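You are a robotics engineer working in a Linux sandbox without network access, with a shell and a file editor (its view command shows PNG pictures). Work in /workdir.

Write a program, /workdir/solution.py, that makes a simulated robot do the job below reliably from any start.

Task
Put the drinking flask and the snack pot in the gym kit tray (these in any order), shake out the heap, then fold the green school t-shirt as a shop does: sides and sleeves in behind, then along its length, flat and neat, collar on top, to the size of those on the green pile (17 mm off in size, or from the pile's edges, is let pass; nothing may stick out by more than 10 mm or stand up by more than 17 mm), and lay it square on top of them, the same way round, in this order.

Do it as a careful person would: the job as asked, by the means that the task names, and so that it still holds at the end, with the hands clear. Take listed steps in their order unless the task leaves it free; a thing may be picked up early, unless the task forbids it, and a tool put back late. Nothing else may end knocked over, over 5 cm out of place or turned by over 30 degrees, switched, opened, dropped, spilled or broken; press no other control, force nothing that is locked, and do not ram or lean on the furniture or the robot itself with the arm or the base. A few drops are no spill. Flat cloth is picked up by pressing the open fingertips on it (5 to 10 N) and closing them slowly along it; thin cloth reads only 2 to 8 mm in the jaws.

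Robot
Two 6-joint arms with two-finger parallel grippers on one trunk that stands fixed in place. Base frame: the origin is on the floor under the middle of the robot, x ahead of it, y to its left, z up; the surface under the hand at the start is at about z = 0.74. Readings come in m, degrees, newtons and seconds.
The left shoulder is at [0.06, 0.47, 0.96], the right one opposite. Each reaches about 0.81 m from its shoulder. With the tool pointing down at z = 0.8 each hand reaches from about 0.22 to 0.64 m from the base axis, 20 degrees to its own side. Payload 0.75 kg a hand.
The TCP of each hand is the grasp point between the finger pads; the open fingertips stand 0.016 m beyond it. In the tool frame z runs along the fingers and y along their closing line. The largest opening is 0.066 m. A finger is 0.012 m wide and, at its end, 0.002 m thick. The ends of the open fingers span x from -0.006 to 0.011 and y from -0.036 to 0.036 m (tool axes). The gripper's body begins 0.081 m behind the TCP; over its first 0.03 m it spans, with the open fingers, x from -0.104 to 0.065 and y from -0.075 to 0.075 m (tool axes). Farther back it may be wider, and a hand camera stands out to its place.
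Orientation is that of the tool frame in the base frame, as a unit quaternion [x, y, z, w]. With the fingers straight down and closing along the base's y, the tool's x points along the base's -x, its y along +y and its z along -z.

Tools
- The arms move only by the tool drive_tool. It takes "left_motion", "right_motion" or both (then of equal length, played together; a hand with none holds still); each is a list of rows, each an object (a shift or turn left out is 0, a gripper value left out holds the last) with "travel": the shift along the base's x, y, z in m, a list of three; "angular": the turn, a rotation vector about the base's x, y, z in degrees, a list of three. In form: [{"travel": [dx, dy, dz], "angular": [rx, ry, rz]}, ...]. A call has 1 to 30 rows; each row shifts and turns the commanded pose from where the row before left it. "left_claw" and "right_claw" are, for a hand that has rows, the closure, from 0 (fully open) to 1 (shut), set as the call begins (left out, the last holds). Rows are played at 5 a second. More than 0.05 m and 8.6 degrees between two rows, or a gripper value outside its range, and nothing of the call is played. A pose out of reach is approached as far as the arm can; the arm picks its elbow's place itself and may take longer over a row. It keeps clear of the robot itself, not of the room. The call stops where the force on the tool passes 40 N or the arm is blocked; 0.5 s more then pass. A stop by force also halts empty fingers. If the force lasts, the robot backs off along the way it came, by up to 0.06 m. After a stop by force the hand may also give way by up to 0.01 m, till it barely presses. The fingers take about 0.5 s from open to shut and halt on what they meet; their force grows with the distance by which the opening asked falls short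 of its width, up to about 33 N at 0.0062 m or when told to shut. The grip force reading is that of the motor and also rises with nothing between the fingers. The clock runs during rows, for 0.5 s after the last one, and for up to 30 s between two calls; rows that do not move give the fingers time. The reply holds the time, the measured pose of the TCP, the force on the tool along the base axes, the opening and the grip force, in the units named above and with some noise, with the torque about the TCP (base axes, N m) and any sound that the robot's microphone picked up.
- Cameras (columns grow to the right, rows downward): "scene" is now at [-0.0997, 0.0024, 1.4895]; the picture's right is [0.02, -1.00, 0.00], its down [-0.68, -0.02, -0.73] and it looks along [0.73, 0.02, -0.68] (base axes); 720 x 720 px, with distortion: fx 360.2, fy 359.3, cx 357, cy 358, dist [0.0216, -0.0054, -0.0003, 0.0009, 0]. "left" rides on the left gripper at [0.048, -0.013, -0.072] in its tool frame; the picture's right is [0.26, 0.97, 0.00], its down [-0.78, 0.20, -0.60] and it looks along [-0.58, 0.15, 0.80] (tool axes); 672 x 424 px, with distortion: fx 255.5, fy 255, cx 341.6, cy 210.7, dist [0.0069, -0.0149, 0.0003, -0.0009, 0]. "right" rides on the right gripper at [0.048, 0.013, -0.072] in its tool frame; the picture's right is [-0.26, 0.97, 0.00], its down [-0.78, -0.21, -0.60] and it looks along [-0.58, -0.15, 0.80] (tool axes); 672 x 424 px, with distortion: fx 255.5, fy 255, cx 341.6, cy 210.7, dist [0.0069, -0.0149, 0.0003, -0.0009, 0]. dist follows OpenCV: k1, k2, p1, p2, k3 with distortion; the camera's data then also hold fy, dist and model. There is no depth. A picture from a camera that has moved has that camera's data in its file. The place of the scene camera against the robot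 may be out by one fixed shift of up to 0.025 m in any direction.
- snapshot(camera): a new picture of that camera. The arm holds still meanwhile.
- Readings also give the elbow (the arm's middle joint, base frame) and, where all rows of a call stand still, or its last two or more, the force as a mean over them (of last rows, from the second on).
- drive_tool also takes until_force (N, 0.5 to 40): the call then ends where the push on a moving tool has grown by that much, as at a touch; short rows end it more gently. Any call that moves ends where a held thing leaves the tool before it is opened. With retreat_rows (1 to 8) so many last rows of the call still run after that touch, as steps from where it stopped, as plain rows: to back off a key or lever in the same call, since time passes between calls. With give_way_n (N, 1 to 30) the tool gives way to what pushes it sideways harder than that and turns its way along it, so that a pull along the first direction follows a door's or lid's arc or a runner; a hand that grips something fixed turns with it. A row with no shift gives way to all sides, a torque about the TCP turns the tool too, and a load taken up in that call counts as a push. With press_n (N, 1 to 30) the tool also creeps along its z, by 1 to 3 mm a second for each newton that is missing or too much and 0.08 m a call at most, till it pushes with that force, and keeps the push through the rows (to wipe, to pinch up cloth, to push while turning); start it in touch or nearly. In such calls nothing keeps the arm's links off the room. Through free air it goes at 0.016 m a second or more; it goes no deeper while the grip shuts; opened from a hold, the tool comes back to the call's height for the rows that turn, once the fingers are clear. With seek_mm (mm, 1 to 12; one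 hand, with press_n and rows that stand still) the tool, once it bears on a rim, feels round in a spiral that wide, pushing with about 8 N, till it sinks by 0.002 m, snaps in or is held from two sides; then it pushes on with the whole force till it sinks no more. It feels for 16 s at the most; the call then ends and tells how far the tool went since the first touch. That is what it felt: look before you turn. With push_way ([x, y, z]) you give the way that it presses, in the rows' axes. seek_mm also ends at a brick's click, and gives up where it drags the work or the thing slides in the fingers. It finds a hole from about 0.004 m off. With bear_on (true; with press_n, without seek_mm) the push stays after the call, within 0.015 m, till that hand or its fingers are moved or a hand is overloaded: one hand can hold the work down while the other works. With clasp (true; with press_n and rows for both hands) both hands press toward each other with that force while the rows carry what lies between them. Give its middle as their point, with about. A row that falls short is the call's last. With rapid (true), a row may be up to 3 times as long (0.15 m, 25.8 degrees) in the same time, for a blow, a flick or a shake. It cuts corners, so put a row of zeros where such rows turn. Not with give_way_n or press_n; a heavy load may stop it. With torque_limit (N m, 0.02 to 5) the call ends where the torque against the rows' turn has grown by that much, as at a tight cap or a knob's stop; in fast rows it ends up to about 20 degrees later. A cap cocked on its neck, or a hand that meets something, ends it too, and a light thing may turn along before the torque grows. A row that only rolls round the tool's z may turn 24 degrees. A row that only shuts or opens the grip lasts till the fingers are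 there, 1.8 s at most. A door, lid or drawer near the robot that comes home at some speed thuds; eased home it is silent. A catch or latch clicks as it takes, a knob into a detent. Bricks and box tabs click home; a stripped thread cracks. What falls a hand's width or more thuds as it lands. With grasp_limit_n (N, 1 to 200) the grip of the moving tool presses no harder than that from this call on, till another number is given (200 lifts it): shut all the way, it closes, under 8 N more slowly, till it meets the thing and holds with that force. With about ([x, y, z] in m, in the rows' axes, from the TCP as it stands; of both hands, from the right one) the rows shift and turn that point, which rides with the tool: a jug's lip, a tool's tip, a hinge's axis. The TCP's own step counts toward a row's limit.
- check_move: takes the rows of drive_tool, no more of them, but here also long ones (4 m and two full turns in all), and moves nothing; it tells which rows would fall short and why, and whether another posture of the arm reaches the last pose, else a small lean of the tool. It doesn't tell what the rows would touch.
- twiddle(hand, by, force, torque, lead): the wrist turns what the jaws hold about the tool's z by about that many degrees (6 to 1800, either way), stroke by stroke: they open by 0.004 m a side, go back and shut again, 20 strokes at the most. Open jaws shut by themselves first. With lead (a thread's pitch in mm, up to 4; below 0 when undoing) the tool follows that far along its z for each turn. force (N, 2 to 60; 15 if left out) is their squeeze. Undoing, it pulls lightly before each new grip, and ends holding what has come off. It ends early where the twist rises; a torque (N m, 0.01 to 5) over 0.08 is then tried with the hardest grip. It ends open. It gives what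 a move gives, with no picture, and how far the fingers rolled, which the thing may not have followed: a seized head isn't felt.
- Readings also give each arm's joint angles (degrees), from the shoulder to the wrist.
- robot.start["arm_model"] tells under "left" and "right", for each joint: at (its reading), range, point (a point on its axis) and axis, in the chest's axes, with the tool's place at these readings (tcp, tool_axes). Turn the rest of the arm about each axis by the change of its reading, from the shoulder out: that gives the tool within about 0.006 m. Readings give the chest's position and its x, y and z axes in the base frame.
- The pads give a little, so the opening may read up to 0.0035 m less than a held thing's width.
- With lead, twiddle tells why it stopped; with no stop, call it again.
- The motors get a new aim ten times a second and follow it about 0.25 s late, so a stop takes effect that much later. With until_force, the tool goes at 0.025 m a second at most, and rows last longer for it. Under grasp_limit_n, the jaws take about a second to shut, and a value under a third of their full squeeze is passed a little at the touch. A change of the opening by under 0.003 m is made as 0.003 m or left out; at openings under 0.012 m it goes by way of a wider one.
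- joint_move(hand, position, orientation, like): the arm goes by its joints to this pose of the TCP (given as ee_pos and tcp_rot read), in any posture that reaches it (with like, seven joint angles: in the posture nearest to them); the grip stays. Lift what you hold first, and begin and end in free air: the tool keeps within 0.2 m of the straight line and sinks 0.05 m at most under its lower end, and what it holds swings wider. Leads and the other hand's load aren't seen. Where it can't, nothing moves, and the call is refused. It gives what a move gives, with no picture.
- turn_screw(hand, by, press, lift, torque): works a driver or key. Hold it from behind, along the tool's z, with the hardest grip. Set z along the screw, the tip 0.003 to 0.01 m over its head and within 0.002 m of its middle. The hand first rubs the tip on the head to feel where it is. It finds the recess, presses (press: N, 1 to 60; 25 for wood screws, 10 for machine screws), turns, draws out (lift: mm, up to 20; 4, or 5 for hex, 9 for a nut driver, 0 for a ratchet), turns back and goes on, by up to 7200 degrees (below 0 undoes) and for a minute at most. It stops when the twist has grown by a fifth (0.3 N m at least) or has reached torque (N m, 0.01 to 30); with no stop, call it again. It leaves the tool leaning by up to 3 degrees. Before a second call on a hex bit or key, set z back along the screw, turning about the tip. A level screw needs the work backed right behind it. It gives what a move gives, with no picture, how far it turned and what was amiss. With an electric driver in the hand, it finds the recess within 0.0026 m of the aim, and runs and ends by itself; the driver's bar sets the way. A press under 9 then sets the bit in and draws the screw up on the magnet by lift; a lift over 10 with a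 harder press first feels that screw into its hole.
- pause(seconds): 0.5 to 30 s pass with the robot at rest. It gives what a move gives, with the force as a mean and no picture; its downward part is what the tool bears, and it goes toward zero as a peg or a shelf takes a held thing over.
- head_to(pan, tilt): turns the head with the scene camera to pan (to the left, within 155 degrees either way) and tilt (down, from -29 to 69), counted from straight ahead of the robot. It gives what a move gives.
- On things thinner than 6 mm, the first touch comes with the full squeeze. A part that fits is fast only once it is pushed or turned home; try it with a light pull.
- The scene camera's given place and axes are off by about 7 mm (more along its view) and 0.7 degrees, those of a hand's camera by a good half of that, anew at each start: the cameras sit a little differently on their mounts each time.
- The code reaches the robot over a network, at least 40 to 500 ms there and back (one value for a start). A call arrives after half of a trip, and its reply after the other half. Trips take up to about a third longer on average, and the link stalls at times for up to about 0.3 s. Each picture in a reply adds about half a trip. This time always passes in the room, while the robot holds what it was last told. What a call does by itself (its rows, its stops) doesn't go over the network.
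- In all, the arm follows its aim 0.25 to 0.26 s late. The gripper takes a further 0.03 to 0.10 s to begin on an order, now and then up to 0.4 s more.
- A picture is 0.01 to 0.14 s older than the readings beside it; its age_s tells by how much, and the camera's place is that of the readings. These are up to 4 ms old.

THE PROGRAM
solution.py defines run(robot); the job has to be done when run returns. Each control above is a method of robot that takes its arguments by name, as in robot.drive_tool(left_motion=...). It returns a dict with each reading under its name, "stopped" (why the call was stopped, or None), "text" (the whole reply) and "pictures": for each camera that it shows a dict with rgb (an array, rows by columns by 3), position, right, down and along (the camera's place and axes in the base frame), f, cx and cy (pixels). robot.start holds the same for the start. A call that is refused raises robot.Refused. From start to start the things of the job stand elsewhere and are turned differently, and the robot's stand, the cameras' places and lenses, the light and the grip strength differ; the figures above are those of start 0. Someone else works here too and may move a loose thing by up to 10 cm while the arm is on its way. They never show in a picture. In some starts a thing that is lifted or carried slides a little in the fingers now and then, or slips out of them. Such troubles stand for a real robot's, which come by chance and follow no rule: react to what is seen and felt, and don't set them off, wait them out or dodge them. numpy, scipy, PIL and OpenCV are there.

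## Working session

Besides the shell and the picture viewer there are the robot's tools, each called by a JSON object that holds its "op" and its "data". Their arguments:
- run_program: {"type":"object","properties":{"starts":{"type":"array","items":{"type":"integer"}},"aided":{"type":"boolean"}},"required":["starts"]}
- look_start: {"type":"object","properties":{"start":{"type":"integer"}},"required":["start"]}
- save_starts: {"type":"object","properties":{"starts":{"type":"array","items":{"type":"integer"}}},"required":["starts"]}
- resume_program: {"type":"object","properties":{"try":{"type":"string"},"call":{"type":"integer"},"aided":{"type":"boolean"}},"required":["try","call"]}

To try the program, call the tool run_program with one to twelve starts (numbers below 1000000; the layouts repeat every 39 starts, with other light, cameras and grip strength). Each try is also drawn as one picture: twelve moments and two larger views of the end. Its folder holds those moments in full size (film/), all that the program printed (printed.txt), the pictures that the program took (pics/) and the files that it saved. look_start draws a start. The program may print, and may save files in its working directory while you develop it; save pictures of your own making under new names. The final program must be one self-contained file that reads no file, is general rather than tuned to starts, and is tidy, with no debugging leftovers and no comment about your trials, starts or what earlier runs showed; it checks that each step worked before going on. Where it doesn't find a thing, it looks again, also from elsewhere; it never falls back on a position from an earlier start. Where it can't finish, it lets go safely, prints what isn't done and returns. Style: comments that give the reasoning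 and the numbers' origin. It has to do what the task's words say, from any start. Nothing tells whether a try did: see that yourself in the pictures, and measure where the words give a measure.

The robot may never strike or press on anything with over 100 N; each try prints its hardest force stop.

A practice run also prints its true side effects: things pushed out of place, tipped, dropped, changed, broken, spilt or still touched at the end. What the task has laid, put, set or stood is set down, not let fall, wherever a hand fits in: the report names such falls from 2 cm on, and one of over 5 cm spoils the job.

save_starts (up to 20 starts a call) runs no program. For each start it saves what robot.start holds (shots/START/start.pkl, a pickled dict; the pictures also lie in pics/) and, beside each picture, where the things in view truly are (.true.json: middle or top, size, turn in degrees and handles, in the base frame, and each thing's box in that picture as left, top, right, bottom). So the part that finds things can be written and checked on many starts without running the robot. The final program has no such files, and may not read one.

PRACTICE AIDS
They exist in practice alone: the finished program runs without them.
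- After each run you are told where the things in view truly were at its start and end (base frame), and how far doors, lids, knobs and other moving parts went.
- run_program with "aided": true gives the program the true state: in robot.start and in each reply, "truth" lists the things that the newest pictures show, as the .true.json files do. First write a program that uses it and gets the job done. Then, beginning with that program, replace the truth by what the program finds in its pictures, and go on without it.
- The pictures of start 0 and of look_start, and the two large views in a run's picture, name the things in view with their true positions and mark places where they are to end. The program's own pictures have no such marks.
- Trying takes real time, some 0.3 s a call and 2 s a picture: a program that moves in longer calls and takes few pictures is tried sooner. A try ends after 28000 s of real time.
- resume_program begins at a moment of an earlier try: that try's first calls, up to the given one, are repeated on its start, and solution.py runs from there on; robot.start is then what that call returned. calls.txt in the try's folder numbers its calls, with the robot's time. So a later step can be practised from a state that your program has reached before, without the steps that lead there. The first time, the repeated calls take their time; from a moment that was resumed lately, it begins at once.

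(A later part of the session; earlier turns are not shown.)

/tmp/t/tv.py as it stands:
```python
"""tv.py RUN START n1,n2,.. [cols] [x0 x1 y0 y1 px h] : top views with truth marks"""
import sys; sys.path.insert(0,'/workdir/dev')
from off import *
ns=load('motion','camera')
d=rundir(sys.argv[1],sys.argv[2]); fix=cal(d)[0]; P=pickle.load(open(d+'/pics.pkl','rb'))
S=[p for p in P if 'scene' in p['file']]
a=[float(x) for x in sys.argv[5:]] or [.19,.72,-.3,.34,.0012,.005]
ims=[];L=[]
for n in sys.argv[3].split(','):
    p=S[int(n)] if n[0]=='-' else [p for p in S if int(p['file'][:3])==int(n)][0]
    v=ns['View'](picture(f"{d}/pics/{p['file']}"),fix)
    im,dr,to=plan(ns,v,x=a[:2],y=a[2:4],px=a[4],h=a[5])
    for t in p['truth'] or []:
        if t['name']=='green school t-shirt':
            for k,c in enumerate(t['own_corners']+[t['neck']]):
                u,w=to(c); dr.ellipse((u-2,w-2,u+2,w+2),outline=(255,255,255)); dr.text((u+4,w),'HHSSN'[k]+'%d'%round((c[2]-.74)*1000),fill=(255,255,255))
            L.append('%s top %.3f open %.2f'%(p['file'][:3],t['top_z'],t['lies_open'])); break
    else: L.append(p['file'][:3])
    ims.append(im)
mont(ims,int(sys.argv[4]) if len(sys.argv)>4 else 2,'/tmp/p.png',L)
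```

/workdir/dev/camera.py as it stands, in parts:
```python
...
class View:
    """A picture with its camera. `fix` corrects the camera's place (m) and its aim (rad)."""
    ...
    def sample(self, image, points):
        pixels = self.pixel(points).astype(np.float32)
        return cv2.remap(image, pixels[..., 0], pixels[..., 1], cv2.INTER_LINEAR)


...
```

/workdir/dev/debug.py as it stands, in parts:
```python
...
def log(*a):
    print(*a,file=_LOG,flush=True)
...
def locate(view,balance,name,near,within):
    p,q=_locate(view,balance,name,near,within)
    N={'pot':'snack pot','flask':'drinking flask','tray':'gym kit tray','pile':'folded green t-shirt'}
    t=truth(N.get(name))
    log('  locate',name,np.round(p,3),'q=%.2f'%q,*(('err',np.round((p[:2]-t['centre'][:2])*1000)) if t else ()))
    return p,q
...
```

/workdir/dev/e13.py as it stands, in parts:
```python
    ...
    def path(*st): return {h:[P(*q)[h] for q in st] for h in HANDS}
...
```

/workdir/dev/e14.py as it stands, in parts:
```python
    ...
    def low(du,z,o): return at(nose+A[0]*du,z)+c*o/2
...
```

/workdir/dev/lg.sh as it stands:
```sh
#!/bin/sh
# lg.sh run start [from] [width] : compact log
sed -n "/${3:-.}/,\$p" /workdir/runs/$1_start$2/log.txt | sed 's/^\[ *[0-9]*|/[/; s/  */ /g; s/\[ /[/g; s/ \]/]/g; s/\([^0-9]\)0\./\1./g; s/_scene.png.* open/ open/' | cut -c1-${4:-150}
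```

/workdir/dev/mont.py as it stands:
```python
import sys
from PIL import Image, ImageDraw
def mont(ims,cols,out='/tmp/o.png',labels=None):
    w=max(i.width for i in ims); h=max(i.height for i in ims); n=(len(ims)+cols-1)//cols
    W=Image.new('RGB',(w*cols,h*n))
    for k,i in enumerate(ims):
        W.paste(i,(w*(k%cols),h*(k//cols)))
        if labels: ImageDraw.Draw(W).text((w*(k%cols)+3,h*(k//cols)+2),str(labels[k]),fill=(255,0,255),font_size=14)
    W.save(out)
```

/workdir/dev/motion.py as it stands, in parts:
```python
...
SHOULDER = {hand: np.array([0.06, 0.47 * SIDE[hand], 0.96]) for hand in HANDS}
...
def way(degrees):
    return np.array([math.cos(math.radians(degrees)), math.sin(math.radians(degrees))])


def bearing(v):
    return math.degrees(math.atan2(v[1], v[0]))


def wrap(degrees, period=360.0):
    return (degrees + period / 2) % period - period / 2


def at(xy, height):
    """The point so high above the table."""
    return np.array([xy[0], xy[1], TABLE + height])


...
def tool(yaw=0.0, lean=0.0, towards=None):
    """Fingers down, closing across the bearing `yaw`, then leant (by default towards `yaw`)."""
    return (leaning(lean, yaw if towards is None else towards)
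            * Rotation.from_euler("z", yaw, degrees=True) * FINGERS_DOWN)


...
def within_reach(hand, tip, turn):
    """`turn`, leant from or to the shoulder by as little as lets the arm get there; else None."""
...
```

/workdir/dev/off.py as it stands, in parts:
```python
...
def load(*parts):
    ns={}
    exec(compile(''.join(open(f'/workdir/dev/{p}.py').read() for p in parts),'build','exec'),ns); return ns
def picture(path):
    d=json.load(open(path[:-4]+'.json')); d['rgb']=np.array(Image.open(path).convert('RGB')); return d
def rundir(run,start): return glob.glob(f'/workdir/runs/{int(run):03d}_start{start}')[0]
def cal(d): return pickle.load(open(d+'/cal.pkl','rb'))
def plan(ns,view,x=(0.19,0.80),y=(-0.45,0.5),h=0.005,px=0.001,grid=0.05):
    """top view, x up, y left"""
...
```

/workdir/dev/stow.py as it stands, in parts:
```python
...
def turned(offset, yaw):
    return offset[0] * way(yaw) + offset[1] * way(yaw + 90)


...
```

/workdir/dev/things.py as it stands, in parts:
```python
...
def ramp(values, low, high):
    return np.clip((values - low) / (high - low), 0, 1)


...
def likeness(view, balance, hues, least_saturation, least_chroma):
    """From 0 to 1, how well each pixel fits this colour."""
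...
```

```bash
cd /workdir; for s in 39 40 42 43 58 74; do echo == $s; grep -E '^(ONE|strip|ENDS|found|MISSED|CORN|Trouble|.*Error|solution|[A-Z]{3,})' runs/012_start$s/log.txt | cut -c1-110 | head -20; done; sed -n '/^def run/,$p' runs/012_start43/solution.py | head -50; cat dev/sheet.py; sed -n '/^def run/,$p' dev/e12.py;  sed -n '/^def run/,$p' dev/e15.py
```

```text
== 39
PILE [ 0.37918937 -0.3062129  -1.86619139]
ONE [0.406 0.25 ]
strip 0.466
ENDS None
NEXT [ 0.528 -0.008] left
SIDE left False
SIDE left True
== 40
PILE [ 0.38093397 -0.29435366 -1.22290853]
ONE [0.355 0.172]
strip 0.43
ONE [0.541 0.048]
strip 0.418
ONE [0.459 0.021]
strip 0.426
ENDS None
== 42
PILE [ 0.3600652  -0.31745061  1.21607585]
ONE [0.402 0.24 ]
strip 0.443
ENDS None
NEXT [ 0.564 -0.007] right
SIDE right False
SIDE right False
== 43
PILE [ 0.36734737 -0.30682519  5.08578645]
ONE [0.386 0.251]
strip 0.47
ENDS None
NEXT [0.564 0.005] left
SIDE left False
SIDE left False
== 58
PILE [ 0.36664487 -0.3087858   5.34000216]
ONE [0.385 0.251]
strip 0.475
ENDS None
NEXT [0.566 0.01 ] left
SIDE left False
SIDE left False
== 74
PILE [ 0.3714771  -0.30583155  4.98244874]
ONE [0.355 0.168]
strip 0.379
ONE [0.524 0.098]
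strip 0.346
ONE [0.498 0.124]
strip 0.429
ENDS None
def run(robot):
    b=Bench(robot)
    b.calibrate(); log('fix',np.round(b.fix*1000,1),{h:np.round(b.offset[h]*1000,1) for h in HANDS})
    pickle.dump((b.fix,b.offset,b.balance,b.hand_balance),open('cal.pkl','wb'))
    try: stow(b)
    except Trouble as e: log('STOW FAILED',e); print('stow failed'); b.park()
    v=b.look(); pile=b.find('pile',v,((.38,-.31),.13)); log('PILE',pile)
    def see(h=0.005): return Cloth(b.look(),b.balance,pile,h)
    c=Cloth(v,b.balance,pile,0.012)
    C,A=c.corners(0.03); C=np.array([p for p in C if c.inwards(p)[0]>-0.6 and pinch_turn('left',*c.grip_at(p))])
    if not len(C): C=c.outline[[np.argmax(c.outline[:,1])]]
    tip=C[np.argmax(np.linalg.norm(C-c.middle,axis=1))]
    for k in range(3):
        log('ONE',np.round(tip,3))
        if pinch(b,{'left':c.grip_at(tip)}): draw_out(b)
        c=see(); here=b.tip('left')[:2]
        tip=c.outline[np.argmax(np.linalg.norm(c.outline-here,axis=1))]; L=np.linalg.norm(tip-here); log('strip',round(L,3))
        if L>0.43 and holding(b,['left']): break
        let_go(b,['left'])
    def must(hand,c,tip):
        for inset in (0.018,0.028):
            if pinch(b,{hand:c.grip_at(tip,inset)}): return
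        raise Trouble('missed')
    must('right',c,tip)
    for k in range(2):
        stop=lay_by_ends(b); log('ENDS',stop)
        if stop or len(holding(b))<2: raise Trouble('lost')
        c=see(); here=b.tip('right')[:2]
        C,A=c.corners(); far=[p for p in C if p[0]>0.42]; log('corners',np.round(C,3).tolist(),np.round(A))
        l,r=far_corner(c,30),far_corner(c,-30)
        if np.linalg.norm(l-r)>0.26 and min(l[0],r[0])>0.44: tip,sleeve=r,'right'
        else:
            tip=far_corner(c,0); sleeve='left' if np.linalg.norm(tip-here)<0.38 else None
        log('NEXT',np.round(tip,3),sleeve)
        let_go(b,['left']); must('left',c,tip)
        if sleeve: break
    for k in range(2):
        face=lay_by_side(b,sleeve); log('SIDE',sleeve,face); c=see()
        if face is None: raise Trouble('lost')
        let_go(b,HANDS); b.park(); c=see()
        if face: break
        s=SIDE[sleeve]; hem='left' if sleeve=='right' else 'right'
        if k==0:
            got=pinch(b,{sleeve:c.grip_at(far_corner(c,s*15)),hem:c.grip_at(far_corner(c,-s*60))})
            if len(got)<2: raise Trouble('missed')
    print('done',sleeve,face)
"""sheet.py RUN start[,start..] fromRegex [cols] : montage of the scene pictures logged after the regex"""
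import sys,re; sys.path.insert(0,'/workdir/dev')
from off import *
run=sys.argv[1]; ims=[];L=[]; cols=int(sys.argv[4]) if len(sys.argv)>4 else 5
for s in sys.argv[2].split(','):
    d=rundir(run,s); t=open(d+'/log.txt').read(); m=re.search(sys.argv[3],t); t=t[m.start():] if m else ''
    fs=re.findall(r'pic (\d+_scene.png)',t)
    for f in fs:
        ims.append(Image.open(d+'/pics/'+f).crop((110,190,590,505)).resize((320,210),Image.LANCZOS)); L.append(f'{s} {f[:3]}')
    while len(ims)%cols: ims.append(Image.new('RGB',(320,210))); L.append('')
mont(ims,cols,'/tmp/o.png',L)
def run(robot):
    b=resumed(robot,'015_start43'); pile=pickle.load(open('/workdir/runs/015_start43/pile.pkl','rb')); pickle.dump(pile,open('pile.pkl','wb'))
    def see(h=0.005): return Cloth(b.look(),b.balance,pile,h)
    c=see(); pose,misfit=c.pose_beyond(xy(b,'left'),xy(b,'right')); log('found',round(misfit,4),np.round(pose,3))
    let_go(b,['left'])
    p=c.nearest(on_shirt(pose,(0.40,-LINE))); d=unit(xy(b,'right')-p)
    must(b,{'left':(p,d,bearing(d))},opening=0.04)
    for k in range(3):
        faces=lay_by_line(b); held={h:xy(b,h) for h in HANDS}
        clear(b,opening=0.026)
        c,pose=flat_pose(b,see,held)
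        if faces and k: break
        must(b,line_grips(c,pose),opening=0.04)
    second_side(b,see,c,pose); see(); b.picture('left'); b.picture('right')
def run(robot):
    b=resumed(robot,'015_start43'); pile=np.array([0.373,-0.312,6.0])
    def see(h=0.005): return Cloth(b.look(),b.balance,pile,h)
    c=see(); pose,misfit=c.pose_beyond(xy(b,'left'),xy(b,'right')); log('found',round(misfit,4),np.round(pose,3))
    let_go(b,['left'])
    p=c.nearest(on_shirt(pose,(0.40,-LINE))); d=unit(xy(b,'right')-p)
    must(b,{'left':(p,d,bearing(d))},opening=0.04)
    fold(b,see,pile)
```

```bash
cd /workdir; python3 - <<'E'
import sys,re; sys.path.insert(0,'dev')
from off import *
ims=[];L=[]
for s in (39,40,42,43,58,74):
    d=rundir('012',s); F=re.findall(r'pic (\d+_scene.png)',open(d+'/log.txt').read())[-6:]
    for f in F: ims.append(Image.open(d+'/pics/'+f).crop((170,300,500,530)).resize((264,184),Image.LANCZOS)); L.append(f'{s} {f[:3]}')
mont(ims,6,'/tmp/o.png',L)
E
```

```text
(no output)
```

View /tmp/o.png

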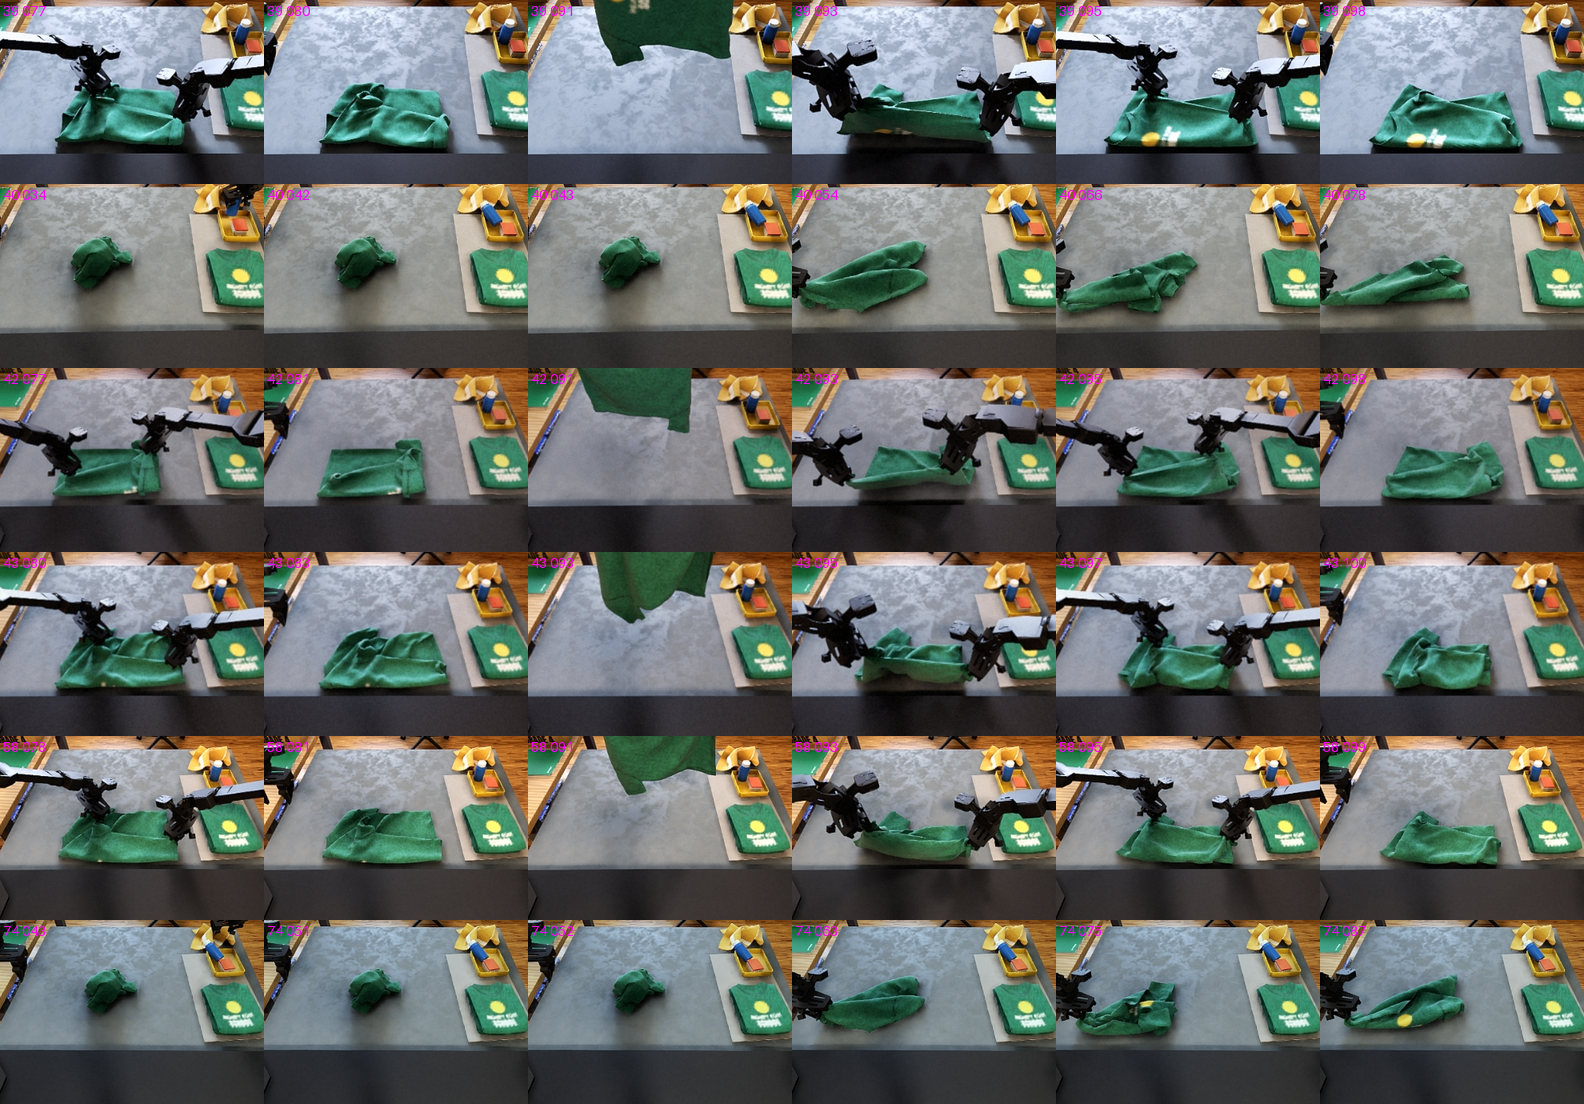

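```bash
cd /workdir; python3 - <<'E'
import sys,re; sys.path.insert(0,'dev')
from off import *
ims=[];L=[]
for r,s in (('012',39),('012',42),('012',58),('015',43),('012',40),('012',74),('015',40),('014',40),('013',40)):
    d=rundir(r,s); t=open(d+'/log.txt').read()
    if 'ONE' not in t: continue
    t=t[t.index('ONE'):]
    F=re.findall(r'pic (\d+_scene.png)',t)[:3 if s in(39,42,58,43) else 6]
    if r=='012' and s in(40,74): F=[]
    for f in F: ims.append(Image.open(d+'/pics/'+f).crop((150,280,520,530)).resize((264,178),Image.LANCZOS)); L.append(f'{r} {s} {f[:3]}')
    while len(ims)%3: ims.append(Image.new('RGB',(264,178))); L.append('')
mont(ims,6,'/tmp/o.png',L)
E
dev/lg.sh 012 40 ONE 170 | tail -12 | cut -c1-170; dev/lg.sh 012 74 ONE 170 | tail -12; dev/lg.sh 015 40 ONE 150 | tail -22
```

```text
[147.1] shake L [.419 .31 1.204] e=[-1 2 4] l=52 F=[-4 2 -6] w=29.7 R [.418 -.113 1.205] e=[-2 -3 5] l=52 F=[-6 -5 -8] w=3.5
[150.6] lay_by_ends L [.259 .309 .768] e=[-1 1 8] l=3 F=[1 -1 4] w=29.7 R [.258 -.109 .769] e=[-2 1 9] l=3 F=[0 2 4] w=3.5
ENDS None
Traceback (most recent call last):
 File "solution.py", line 807, in run
 try: f(robot)
 ~^^^^^^^
 File "solution.py", line 876, in run
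 if stop or len(holding(b))<2: raise Trouble('lost')
 ^^^^^^^^^^^^^^^^^^^^^
<run_path>.Trouble: lost

[138.0] shake L [.419 .306 1.2] e=[-1 -2 0] l=53 F=[-5 1 -6] w=30.0 R [.419 -.109 1.192] e=[-1 1 -8] l=53 F=[-7 -6 -7] w=4.0
[141.4] lay_by_ends L [.26 .306 .766] e=[0 -2 6] l=3 F=[2 -1 3] w=30.0 R [.262 -.108 .762] e=[2 2 2] l=3 F=[2 1 4] w=4.0
ENDS None
Traceback (most recent call last):
 File "solution.py", line 807, in run
 try: f(robot)
 ~^^^^^^^
 File "solution.py", line 876, in run
 if stop or len(holding(b))<2: raise Trouble('lost')
 ^^^^^^^^^^^^^^^^^^^^^
<run_path>.Trouble: lost

[82.9] pinch L [.37 .187 .739] e=[-4 11 0] l=0 F=[-11 13 16] w=3.2
[86.4] draw_out L [.423 .078 1.297] e=[6 3 -3] l=65 F=[-7 6 -8] w=3.2
[89.0] shake L [.424 .074 1.298] e=[6 -1 -2] l=66 F=[-5 6 -9] w=3.2
[93.9] draw_out L [.318 .42 .773] e=[-2 0 8] l=3 F=[2 0 4] w=3.2
 pic 067 open .42 top .799
strip .43
Traceback (most recent call last):
 File "solution.py", line 884, in run
 try: f(robot)
 ~^^^^^^^
 File "solution.py", line 1054, in run
 unfold(b,pile); folds(b,pile)
 ~~~~~~^^^^^^^^
 File "solution.py", line 950, in unfold
 must(b,c,{'right':tip})
 ~~~~^^^^^^^^^^^^^^^^^^^
 File "solution.py", line 926, in must
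 got=pinch(b,grips,opening=.036 if neat and attempt==0 else .042,pressed=attempt>0,**k)
 File "solution.py", line 774, in pinch
 raise Trouble("the cloth is out of reach")
<run_path>.Trouble: the cloth is out of reach
```

View /tmp/o.png

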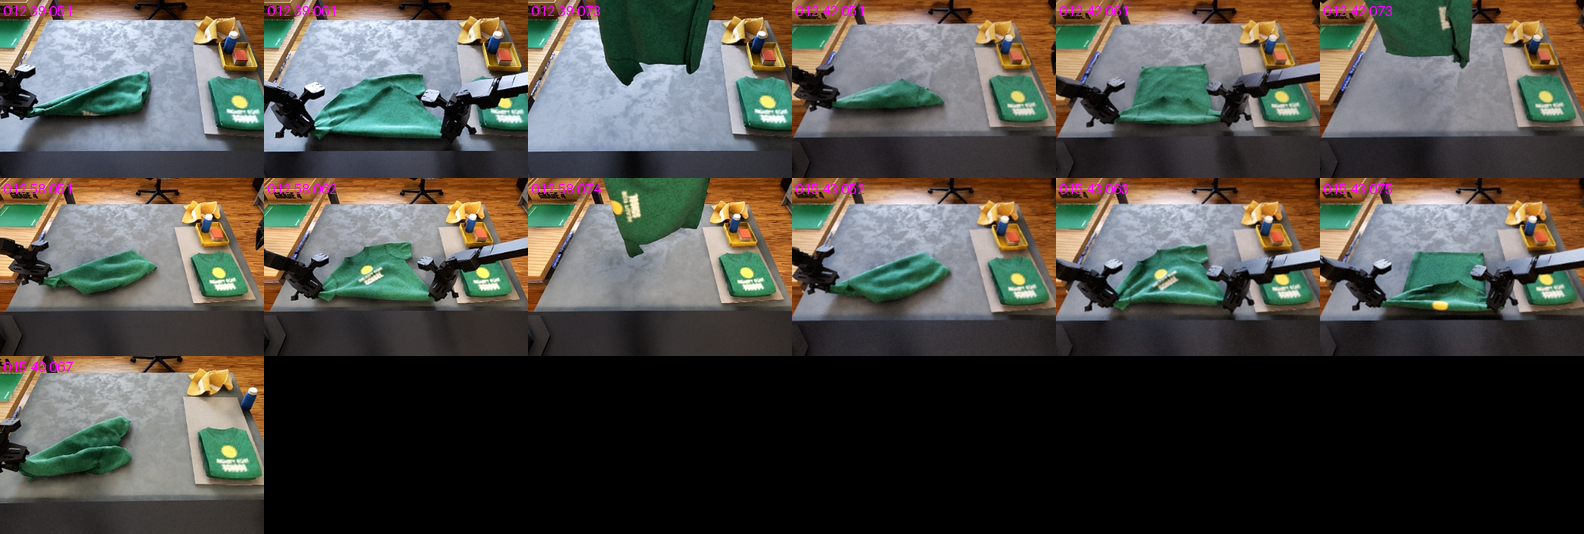

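```bash
cd /workdir; for a in "012 40 54,66,78" "012 74 63,75,87"; do set -- $a; python3 /tmp/t/tv.py $1 $2 $3 3 .25 .7 -.1 .48 .0011 .01; cp /tmp/p.png /tmp/p_$2.png; done; python3 -c "
from PIL import Image
a=Image.open('/tmp/p_40.png');b=Image.open('/tmp/p_74.png');c=Image.new('RGB',(a.width,a.height*2));c.paste(a,(0,0));c.paste(b,(0,a.height));c.save('/tmp/p.png')"; grep -E 'pic 0(43|54|66|78)' runs/012_start40/log.txt | cut -c1-200; grep -E 'pinch' runs/012_start40/log.txt | awk 'NR%4==0' | cut -c1-130
```

```text
  pic 043_scene.png [[0.467, 0.207, 0.741], [0.487, 0.157, 0.742], [0.469, 0.048, 0.741], [0.402, 0.203, 0.741]] [0.459, 0.133, 0.796] open 0.18 top 0.857
  pic 054_scene.png [[0.367, 0.164, 0.741], [0.527, 0.057, 0.742], [0.382, 0.035, 0.744], [0.311, 0.394, 0.749]] [0.292, 0.278, 0.742] open 0.43 top 0.799
  pic 066_scene.png [[0.408, 0.216, 0.769], [0.321, 0.417, 0.762], [0.286, 0.121, 0.747], [0.463, 0.017, 0.746]] [0.337, 0.085, 0.742] open 0.34 top 0.796
  pic 078_scene.png [[0.453, 0.154, 0.76], [0.336, -0.015, 0.746], [0.44, 0.006, 0.749], [0.34, 0.413, 0.773]] [0.42, 0.235, 0.748] open 0.36 top 0.797
[ 466| 67.2] pinch        L [0.371 0.182 0.738] e=[-1  4  2] l=1 F=[-7  7 16] w=3.2
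[1076| 93.2] pinch        L [0.539 0.067 0.742] e=[ 1 -1 -5] l=13 F=[-5  4  9] w=6.3
[1511|119.4] pinch        L [0.46  0.038 0.74 ] e=[-1  1 -6] l=2 F=[-4  6 10] w=4.2
[1688|141.4] pinch        R [0.342 0.012 0.744] e=[-1  0 -2] l=1 F=[ -6 -11   9] w=3.8
```

View /tmp/p.png

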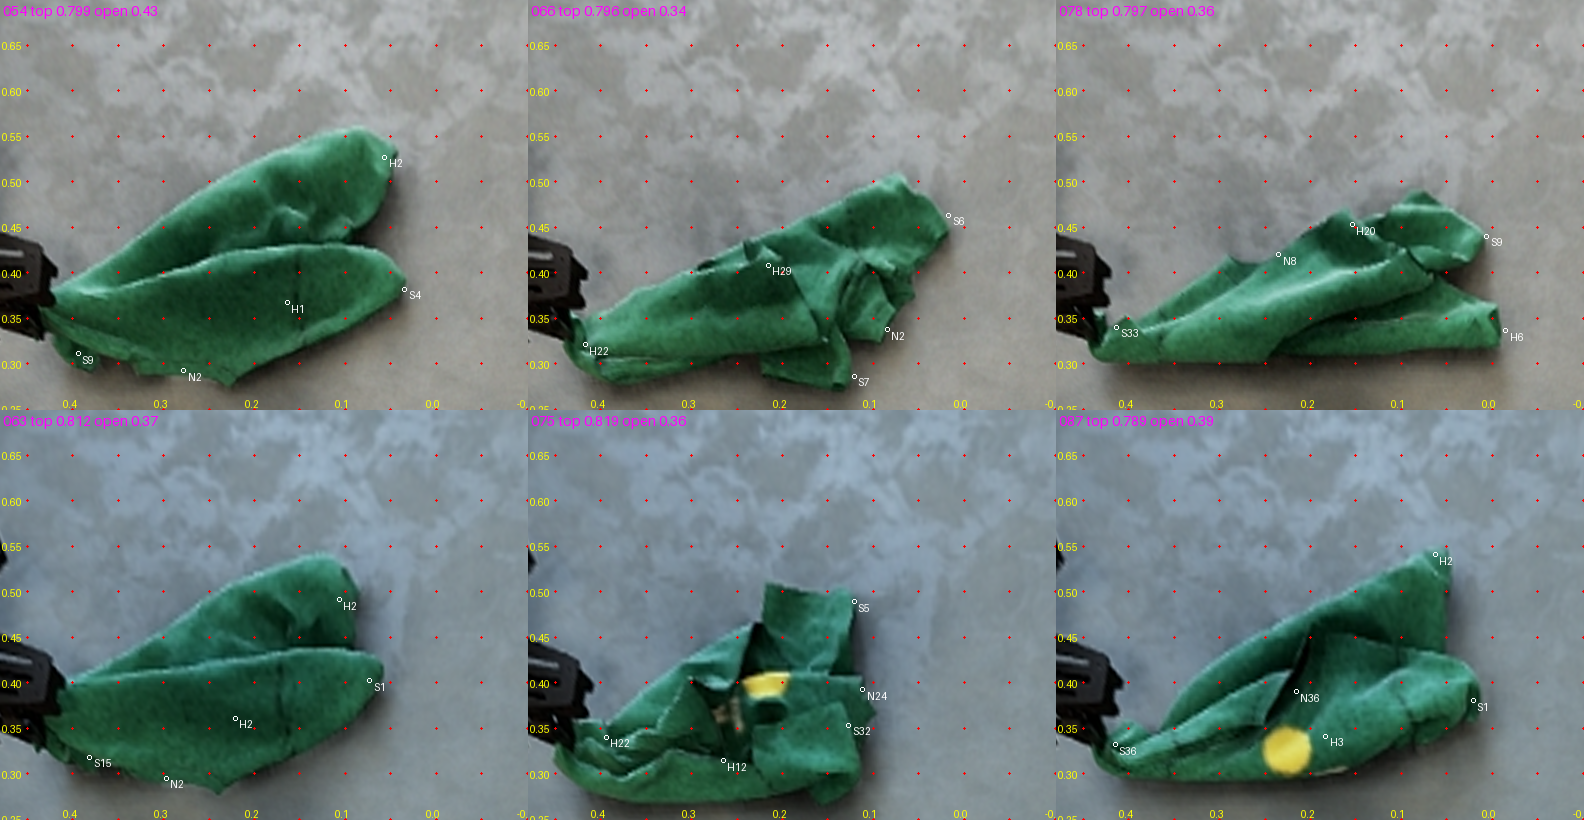

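```bash
cd /workdir; dev/lg.sh 015 40 'take' 125 | sed '/ONE/,$d' | grep -v 'pic ' | head -48; python3 - <<'E'
import pickle
for r in ('015_start40','012_start74','012_start58','008_start51'):
    P=pickle.load(open(f'/workdir/runs/{r}/pics.pkl','rb')); print(r)
    for p in P:
        T={t['name']:t for t in p['truth'] or []}; z=p['reply']['right_ee_pos'][2]; w=p['reply']['right_width']
        for n in ('drinking flask','snack pot'):
            if n in T and 0.035<w<0.055 and T[n]['foot_top_z'][0]>0.752: print('  ',p['file'],n[-5:],'tcp-foot',round(z-T[n]['foot_top_z'][0],3),'foot',T[n]['foot_top_z'][0],'tilt',T[n]['tilt'],'t',p['reply']['clock'])
E
```

```text
[17.7] take R [.524 -.227 .887] e=[-5 -2 -3] l=21 F=[-8 -5 1] w=66.1
 locate pot [.578 -.226 -.988] q=.90 err [-5. 5.]
 locate tray [.624 -.353 -.863] q=.55 err [-1. 6.]
[20.2] take R [.565 -.226 .794] e=[-7 -3 -3] l=21 F=[-9 -5 3] w=66.1
 hand sees [-1.4 -3.1] lateral -3.2
[22.4] take R [.582 -.23 .753] e=[-9 -3 -2] l=21 F=[-11 -4 5] w=66.1
[24.2] take R [.584 -.229 .753] e=[-7 -3 -2] l=22 F=[-10 -5 3] w=47.9
[25.7] set_down R [.579 -.233 .799] e=[-5 -3 -16] l=21 F=[12 6 -6] w=47.9
[27.9] set_down R [.598 -.366 .8] e=[-7 -2 -14] l=20 F=[14 4 -4] w=48.3
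 locate tray [.62 -.353 -1.461] q=.55 err [-5. 6.]
 held [-11.5 -3.9 -.]
[31.1] set_down R [.615 -.361 .768] e=[3 2 13] l=23 F=[-10 -2 16] w=48.3
[32.3] set_down R [.619 -.36 .767] e=[6 2 18] l=24 F=[-10 -2 20] w=48.3
[33.6] set_down R [.621 -.36 .766] e=[9 2 24] l=24 F=[-8 -2 23] w=48.3
[34.8] set_down R [.618 -.361 .756] e=[5 1 13] l=23 F=[-4 0 14] w=63.3
[36.5] stow R [.58 -.363 .89] e=[-7 -4 -17] l=20 F=[1 0 -5] w=63.3
[38.2] take R [.639 -.241 .886] e=[-5 -2 -4] l=22 F=[-14 -6 -1] w=66.1
 locate flask [.67 -.228 2.218] q=.59 err [-1. 5.]
 locate tray [.621 -.353 -1.018] q=.80 err [-4. 6.]
[40.5] take R [.663 -.232 .826] e=[-7 -3 -6] l=21 F=[-15 -6 2] w=66.1
 hand sees [5.4 -.8] lateral -2.7
[42.7] take R [.679 -.226 .796] e=[-5 0 -6] l=22 F=[-19 -8 2] w=66.1
[44.5] take R [.681 -.227 .795] e=[-3 -1 -7] l=22 F=[-6 -2 1] w=42.3
[46.5] set_down R [.674 -.23 .831] e=[-7 -4 -26] l=21 F=[10 5 -5] w=41.6
[48.5] set_down R [.662 -.327 .845] e=[-6 1 -21] l=21 F=[19 5 -3] w=41.6
 locate tray [.605 -.405 -17.264] q=.53 err [-6. 5.]
[50.9] set_down R [.652 -.391 .851] e=[-5 0 -15] l=21 F=[18 2 -3] w=41.6
 locate tray [.591 -.459 -35.456] q=.43 err [-6. 4.]
[53.2] set_down R [.641 -.46 .85] e=[-4 -1 -17] l=21 F=[16 -1 -4] w=41.6 heard: thud
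 locate tray [.453 -.464 78.499] q=.06
[56.0] set_down R [.657 -.456 .819] e=[7 2 23] l=25 F=[5 0 15] w=41.3
[57.3] set_down R [.659 -.458 .817] e=[9 0 27] l=26 F=[5 0 18] w=41.3
[58.6] set_down R [.66 -.458 .817] e=[11 0 32] l=26 F=[-4 -1 24] w=41.3
[59.8] set_down R [.646 -.458 .785] e=[-3 0 1] l=23 F=[3 0 3] w=56.3
[61.5] stow R [.613 -.466 .889] e=[-4 3 -18] l=21 F=[2 0 -6] w=56.3
[64.2] park L [.33 .402 .966] e=[0 2 6] l=1 F=[0 -1 0] w=66.1 R [.331 -.417 .963] e=[1 3 3] l=1 F=[8 1 0] w=66.1
 locate tray [.808 -.353 -6.431] q=.34
[66.5] find L [.329 .402 .972] e=[-1 2 12] l=1 F=[0 0 4] w=66.1 R [.329 -.42 .968] e=[-1 0 8] l=1 F=[1 0 4] w=66.1
 locate tray [.809 -.353 -6.491] q=.34
[68.7] find L [.329 .401 1.041] e=[-1 1 1] l=1 F=[1 0 -5] w=66.1 R [.329 -.42 1.037] e=[-1 0 -3] l=2 F=[2 1 -6] w=66.1
 locate tray [.808 -.352 -6.193] q=.34
[70.8] find L [.331 .4 1.125] e=[1 0 5] l=1 F=[-5 2 -5] w=66.1 R [.329 -.42 1.123] e=[-1 0 3] l=1 F=[-5 -1 -6] w=66.1
STOW FAILED the tray is not to be seen
[72.7] park L [.326 .399 .968] e=[-4 -1 8] l=1 F=[0 0 3] w=66.1 R [.328 -.421 .965] e=[-2 -1 5] l=1 F=[0 1 6] w=66.1
 locate pile [.381 -.295 -1.103] q=.62 err [-8. 10.]
PILE [.3810723 -.29457204 -1.10321052]
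015_start40
   019_scene.png k pot tcp-foot 0.035 foot 0.78 tilt 4 t 27.9
   020_right.png k pot tcp-foot 0.035 foot 0.78 tilt 4 t 27.9
   036_scene.png flask tcp-foot 0.096 foot 0.764 tilt 7 t 48.5
   038_scene.png flask tcp-foot 0.096 foot 0.77 tilt 7 t 50.9
   040_scene.png flask tcp-foot 0.096 foot 0.769 tilt 7 t 53.2
012_start74
   018_scene.png k pot tcp-foot 0.027 foot 0.789 tilt 3 t 21.5
   019_right.png k pot tcp-foot 0.026 foot 0.79 tilt 3 t 21.5
   033_scene.png flask tcp-foot 0.051 foot 0.797 tilt 2 t 35.5
012_start58
   018_scene.png k pot tcp-foot 0.023 foot 0.793 tilt 3 t 24.5
   019_right.png k pot tcp-foot 0.023 foot 0.793 tilt 3 t 24.5
   033_scene.png flask tcp-foot 0.049 foot 0.795 tilt 11 t 41.0
008_start51
   016_scene.png k pot tcp-foot 0.02 foot 0.793 tilt 1 t 22.4
   029_scene.png flask tcp-foot 0.047 foot 0.795 tilt 1 t 37.4
```

```bash
cd /workdir; sed -n '1,400p' runs/023_start43/calls.txt | tail -32 | cut -c1-150; cat dev/fake.py dev/off.py
```

```text
113 211.1 s drive_tool
114 211.2 s snapshot
115 211.4 s snapshot
116 213.9 s drive_tool
117 214.0 s snapshot
118 216.1 s drive_tool
119 216.2 s snapshot
120 218.5 s drive_tool
121 218.6 s snapshot
122 219.7 s drive_tool
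123 223.3 s drive_tool
124 223.4 s snapshot
125 226.8 s drive_tool
126 228.0 s drive_tool
127 229.8 s drive_tool
128 235.4 s drive_tool
129 235.5 s snapshot
130 235.7 s snapshot
131 239.3 s drive_tool
132 239.4 s snapshot
133 239.6 s snapshot
134 241.1 s drive_tool
135 241.2 s snapshot
136 241.4 s snapshot
137 243.1 s drive_tool
138 243.2 s snapshot
139 244.8 s drive_tool
140 244.9 s snapshot
141 246.4 s drive_tool
142 249.2 s drive_tool
143 249.3 s snapshot
144 249.5 s snapshot
"""kinematic stand-in, to catch refusals and reach errors before spending simulator time"""
import numpy as np, pickle
from scipy.spatial.transform import Rotation as Ro
class Fake:
    class Refused(Exception): pass
    def __init__(s,start=0,pic=None):
        s.start=pickle.load(open(f'/workdir/shots/{start}/start.pkl','rb')); s.r=dict(s.start); s.pic=pic; s.n=0
    def _r(s): s.r=dict(s.r); s.r['text']=''; s.n+=1; return s.r
    def head_to(s,**k): return s._r()
    def pause(s,**k): return s._r()
    def snapshot(s,camera): return dict(pictures={camera:s.pic or s.start['pictures'][camera]})
    def drive_tool(s,**k):
        f=3 if k.get('rapid') else 1; s.r=dict(s.r)
        for h in ('left','right'):
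            if h+'_motion' not in k: continue
            m=k[h+'_motion']; assert 1<=len(m)<=30
            p=np.array(s.r[h+'_ee_pos']); R=Ro.from_quat(s.r[h+'_tcp_rot'])
            for row in m:
                assert np.linalg.norm(row['travel'])<=0.05*f and np.linalg.norm(row['angular'])<=8.6*f,row
                p=p+row['travel']; R=Ro.from_rotvec(row['angular'],degrees=True)*R
            s.r[h+'_ee_pos']=list(p); s.r[h+'_tcp_rot']=list(R.as_quat())
            if h+'_claw' in k: s.r[h+'_width']=max(0.066*(1-k[h+'_claw']),0.003)
        s.r['clock']+=len(m)*0.2+0.8
        return s._r()
"""Offline helpers: load the build's namespace and a run's pictures."""
import sys,os,json,pickle,glob
import numpy as np, cv2
from PIL import Image, ImageDraw
sys.path.insert(0,'/workdir/dev')
from mont import mont
def load(*parts):
    ns={}
    exec(compile(''.join(open(f'/workdir/dev/{p}.py').read() for p in parts),'build','exec'),ns); return ns
def picture(path):
    d=json.load(open(path[:-4]+'.json')); d['rgb']=np.array(Image.open(path).convert('RGB')); return d
def rundir(run,start): return glob.glob(f'/workdir/runs/{int(run):03d}_start{start}')[0]
def cal(d): return pickle.load(open(d+'/cal.pkl','rb'))
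def plan(ns,view,x=(0.19,0.80),y=(-0.45,0.5),h=0.005,px=0.001,grid=0.05):
    """top view, x up, y left"""
    xs=np.arange(x[1],x[0],-px); ys=np.arange(y[1],y[0],-px)
    X,Y=np.meshgrid(xs,ys,indexing='ij')
    pix=view.pixel(np.stack([X,Y,np.full_like(X,.74+h)],-1)).astype(np.float32)
    im=Image.fromarray(cv2.remap(view.rgb,pix[...,0],pix[...,1],cv2.INTER_CUBIC)); d=ImageDraw.Draw(im)
    to=lambda p:((y[1]-p[1])/px,(x[1]-p[0])/px)
    if grid:
        for gx in np.arange(np.ceil(x[0]/grid)*grid,x[1],grid):
            for gy in np.arange(np.ceil(y[0]/grid)*grid,y[1],grid):
                u,v=to((gx,gy)); d.ellipse((u-1,v-1,u+1,v+1),fill=(255,0,0))
            d.text((2,to((gx,0))[1]-5),'%.2f'%gx,fill=(255,255,0))
        for gy in np.arange(np.ceil(y[0]/grid/2)*grid*2,y[1],grid*2): d.text((to((0,gy))[0]-10,im.height-12),'%.1f'%gy,fill=(255,255,0))
    return im,d,to
```

```bash
cd /workdir; cat > /tmp/t/pile.py <<'E'
import sys; sys.path.insert(0,'/workdir/dev')
from off import *
ns=load('motion','camera','things','bench','stow'); globals().update(ns)
ims=[];L=[];rows=[]
for d in sorted(glob.glob('/workdir/runs/00[678]*')+glob.glob('/workdir/runs/012*')):
    if not os.path.exists(d+'/cal.pkl') or not os.path.exists(d+'/pics.pkl'): continue
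    C=cal(d); fix,bal=C[0],C[2]
    P=[p for p in pickle.load(open(d+'/pics.pkl','rb')) if 'scene' in p['file'] and p['truth'] and p['reply']['right_ee_pos'][1]<-0.4 and p['reply']['right_ee_pos'][2]>0.95]
    if not P: continue
    p=P[0]; v=View(picture(d+'/pics/'+p['file']),fix)
    T=[t for t in p['truth'] if t['name']=='folded green t-shirt']; top=max(T,key=lambda t:t['centre'][2]); low=min(T,key=lambda t:t['centre'][2])
    tp=np.r_[top['centre'][:2],wrap(top['yaw']+90,180)]; lp=np.r_[low['centre'][:2],wrap(low['yaw']+90,180)]
    pose,q=locate(v,bal,'pile',(.38,-.31),.13); pot,_=locate(v,bal,'pot',(.52,-.28),.28)
    pt=[t for t in p['truth'] if t['name']=='snack pot'][0]; ref=pot[:2]-pt['centre'][:2]
    g=np.stack(np.meshgrid(np.arange(-.09,.09,.001),np.arange(-.08,.08,.001),indexing='ij'),-1)
    xy=pose[:2]+g@np.array([way(pose[2]),way(pose[2]+90)]); G=np.dstack([xy,np.full(g.shape[:2],.788)])
    y=v.sample(likeness(v,bal,(40,80),0.3,45),G); sun=(y[...,None]*xy).sum((0,1))/y.sum()
    rgb=v.sample(v.rgb,G).astype(float)/bal; w=rgb[...,0]; w=ramp(w,np.median(w)+0.25*(w.max()-np.median(w)),np.median(w)+0.6*(w.max()-np.median(w)))*(np.linalg.norm(xy-sun,axis=2)>0.036)*((xy-sun)@way(pose[2])<0)
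    txt=(w[...,None]*xy).sum((0,1))/w.sum(); cov=np.cov((xy-txt).reshape(-1,2).T,aweights=w.ravel()); e=np.linalg.eigh(cov)[1][:,1]
    r=lambda a:np.round(np.asarray(a)*1000).astype(int)
    s=turned(sun-ref-tp[:2],-tp[2])
    print(d[-12:],'top',tp,'low-top',r(lp-tp)[:2],(lp-tp)[2],'ref',r(ref),'hull',r(pose[:2]-ref-tp[:2]),round(pose[2]-tp[2],1),'sun',r(s),'yaw',round(bearing(sun-txt)-tp[2],1),round(wrap(bearing(e)-90-tp[2],180),1))
    rows.append([*r(pose[:2]-ref-tp[:2]),pose[2]-tp[2],*r(s),bearing(sun-txt)-tp[2],wrap(bearing(e)-90-tp[2],180),*r(ref)])
    if len(ims)<4:
        im,dr,to=plan(ns,v,x=(tp[0]-.15,tp[0]+.15),y=(tp[1]-.13,tp[1]+.13),h=.048,px=.0007,grid=0)
        dr.polygon([to(tp[:2]+ref+turned((a*.1145,b*.0945),tp[2])) for a,b in((1,1),(1,-1),(-1,-1),(-1,1))],outline=(255,0,255)); ims.append(im); L.append(d[-7:])
print(np.mean(rows,0).round(1),np.std(rows,0).round(1)); mont(ims,4,'/tmp/p.png',L)
E
python3 /tmp/t/pile.py
```

```text
/008_start39 top [ 0.385 -0.311 -2.   ] low-top [10  1] -2.0 ref [-5  1] hull [-1  3] -0.1 sun [-13   4] yaw 1.2 -0.0
/008_start40 top [ 0.389 -0.305  0.   ] low-top [10  3] -3.0 ref [-4  4] hull [-3  5] -1.0 sun [-14   6] yaw 0.4 -0.5
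/008_start42 top [ 0.37  -0.325  2.   ] low-top [10  5] -2.0 ref [-6  1] hull [-4  5] 0.1 sun [-15   6] yaw 0.5 0.1
/008_start43 top [ 0.373 -0.312  6.   ] low-top [12  8] -3.0 ref [-6  1] hull [1 4] -1.1 sun [-12   4] yaw 0.6 -0.4
/008_start51 top [ 0.375 -0.3    3.   ] low-top [11  5] -3.0 ref [-4  1] hull [-1  6] -0.5 sun [-13   7] yaw 0.7 0.0
/008_start53 top [ 0.373 -0.311  3.   ] low-top [12  6] -2.0 ref [-7  0] hull [-2  5] -0.5 sun [-13   6] yaw 1.6 0.1
/008_start58 top [ 0.375 -0.309  5.   ] low-top [12  8] -2.0 ref [-8 -3] hull [0 3] 0.3 sun [-12   4] yaw 1.5 0.3
/008_start74 top [ 0.377 -0.312  6.   ] low-top [12  8] -3.0 ref [-4  1] hull [-1  5] -0.9 sun [-13   6] yaw 0.7 -0.1
/012_start39 top [ 0.385 -0.311 -2.   ] low-top [10  1] -2.0 ref [-5  2] hull [0 3] 0.1 sun [-12   4] yaw 1.1 -0.0
/012_start40 top [ 0.389 -0.305  0.   ] low-top [10  3] -3.0 ref [-6  5] hull [-2  6] -1.2 sun [-13   6] yaw 0.4 -0.7
/012_start42 top [ 0.37  -0.325  2.   ] low-top [10  5] -2.0 ref [-8  3] hull [-2  5] -0.9 sun [-13   6] yaw 0.8 0.3
/012_start43 top [ 0.373 -0.312  6.   ] low-top [12  8] -3.0 ref [-7  1] hull [1 4] -1.0 sun [-12   5] yaw 0.8 -0.5
/012_start58 top [ 0.375 -0.309  5.   ] low-top [12  8] -2.0 ref [-8 -3] hull [0 3] 0.4 sun [-12   4] yaw 1.5 0.4
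/012_start74 top [ 0.377 -0.312  6.   ] low-top [12  8] -3.0 ref [-4  1] hull [-1  5] -1.0 sun [-13   7] yaw 0.6 -0.2
[ -1.1   4.4  -0.5 -12.9   5.4   0.9  -0.1  -5.9   1.1] [1.4 1.  0.5 0.8 1.1 0.4 0.3 1.5 2.1]
```

View /tmp/p.png

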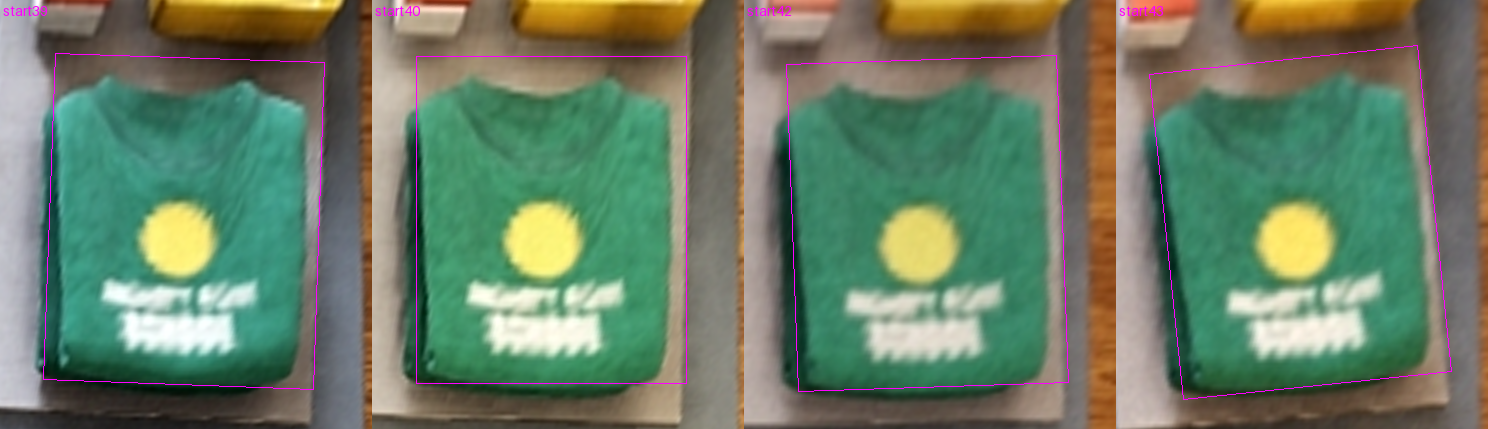

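```bash
cd /workdir; grep -hE '^(FLAT|span|sun cells|found|near crease|STRIP)' runs/018_start43/log.txt runs/021_start43/log.txt | cut -c1-120; python3 - <<'E'
import sys; sys.path.insert(0,'dev')
from off import *
globals().update(load('motion','camera','things','bench','stow'))
R=[]
for f in sorted(glob.glob('/workdir/shots/*/pics/*scene.true.json')):
    T=json.load(open(f)); T=T if isinstance(T,list) else T.get('things',T)
    T=[t for t in T if t['name']=='folded green t-shirt']
    if not T: continue
    t=max(T,key=lambda t:t['centre'][2]); yaw=wrap(t['yaw']+90,180); p=np.array(t['centre'][:2])
    L=p+turned((0.053,0.073),yaw); R.append((np.linalg.norm(L-SHOULDER['left'][:2]),*p,yaw,int(f.split('/')[3])))
R=np.array(sorted(R)); print(len(R),np.percentile(R[:,0],[0,10,25,50,75,90,100]).round(3)); print(R[-6:].round(3))
for h in (0.075,0.1,0.13):
    print(h,max(d for d in np.arange(0.7,0.82,0.002) if within_reach('left',at(SHOULDER['left'][:2]+way(-62)*d,h),tool(20,55,-62)) is not None))
import pickle; m=pickle.load(open('/workdir/shots/0/start.pkl','rb'))['arm_model']['left']; print([(j['at'],j['range']) for j in m['joints']] if 'joints' in m else m)
E
```

```text
found 0.0037 [ 1.7200e-01 -1.4000e-02  3.8288e+01]
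span 0.394
sun cells 293
FLAT [ 4.05000e-01 -6.40000e-02  1.01588e+02] bad 0.03 0.016 sun 0 area 0.1158
span 0.383
sun cells 0
FLAT [ 0.346 -0.097 92.198] bad 0.05 0.017 sun 0 area 0.1064
span 0.387
sun cells 321
FLAT [ 0.344 -0.093 91.892] bad 0.08 0.019 sun 0 area 0.1063
near crease -0.083
found 0.0037 [ 1.7200e-01 -1.4000e-02  3.8288e+01]
span 0.394
sun cells 290
FLAT [ 0.463 -0.129 79.762] bad 0.09 0.021 sun 313 [ 0.307 -0.   ] area 0.1232
span 0.381
sun cells 0
FLAT [ 0.373 -0.151 93.639] bad 0.01 0.014 sun 242 [0.304 0.002] area 0.112
near crease [0.102 0.092 0.088 0.089 0.098]
STRIP [-0.179 -0.46 ] [ 0.24  -0.281] [0.419 0.179] [-0.455 -0.285]
38 [0.78  0.786 0.79  0.796 0.805 0.807 0.813]
[[ 0.806  0.378 -0.325  4.    21.   ]
 [ 0.806  0.379 -0.323  3.    24.   ]
 [ 0.809  0.381 -0.325  3.    10.   ]
 [ 0.812  0.371 -0.332  2.    37.   ]
 [ 0.812  0.392 -0.32   1.     6.   ]
 [ 0.813  0.383 -0.329  3.    17.   ]]
0.075 0.764
0.1 0.774
0.13 0.774
{'at': [55.35, 32.59, 0.0, 51.74, 0.01, 96.71, 54.99], 'range': [[-175.0, 175.0], [-104.0, 70.0], [0.0, 0.0], [2.0, 178.0], [-175.0, 175.0], [-105.0, 126.0], [-175.0, 175.0]], 'point': [[0.06, 0.47, -0.048], [0.06, 0.47, 0.0], [0.06, 0.47, 0.0], [0.1804, 0.2958, 0.2207], [0.2935, 0.1321, 0.2405], [0.3501, 0.0502, 0.2504], [0.349, 0.0517, 0.1456]], 'axis': [[0.0, 0.0, -1.0], [0.8227, 0.5685, 0.0], [0.0, 0.0, 0.0], [0.8227, 0.5685, 0.0], [-0.5657, 0.8187, -0.0989], [0.8227, 0.5685, -0.0002], [0.0104, -0.0148, 0.9998]], 'slides': [False, False, False, False, False, False, False], 'tcp': [0.3481, 0.0532, 0.0507], 'tool_axes': [[-0.9999, 0.0055, 0.0097], [0.0056, 0.9999, 0.0147], [-0.0096, 0.0148, -0.9998]]}
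```

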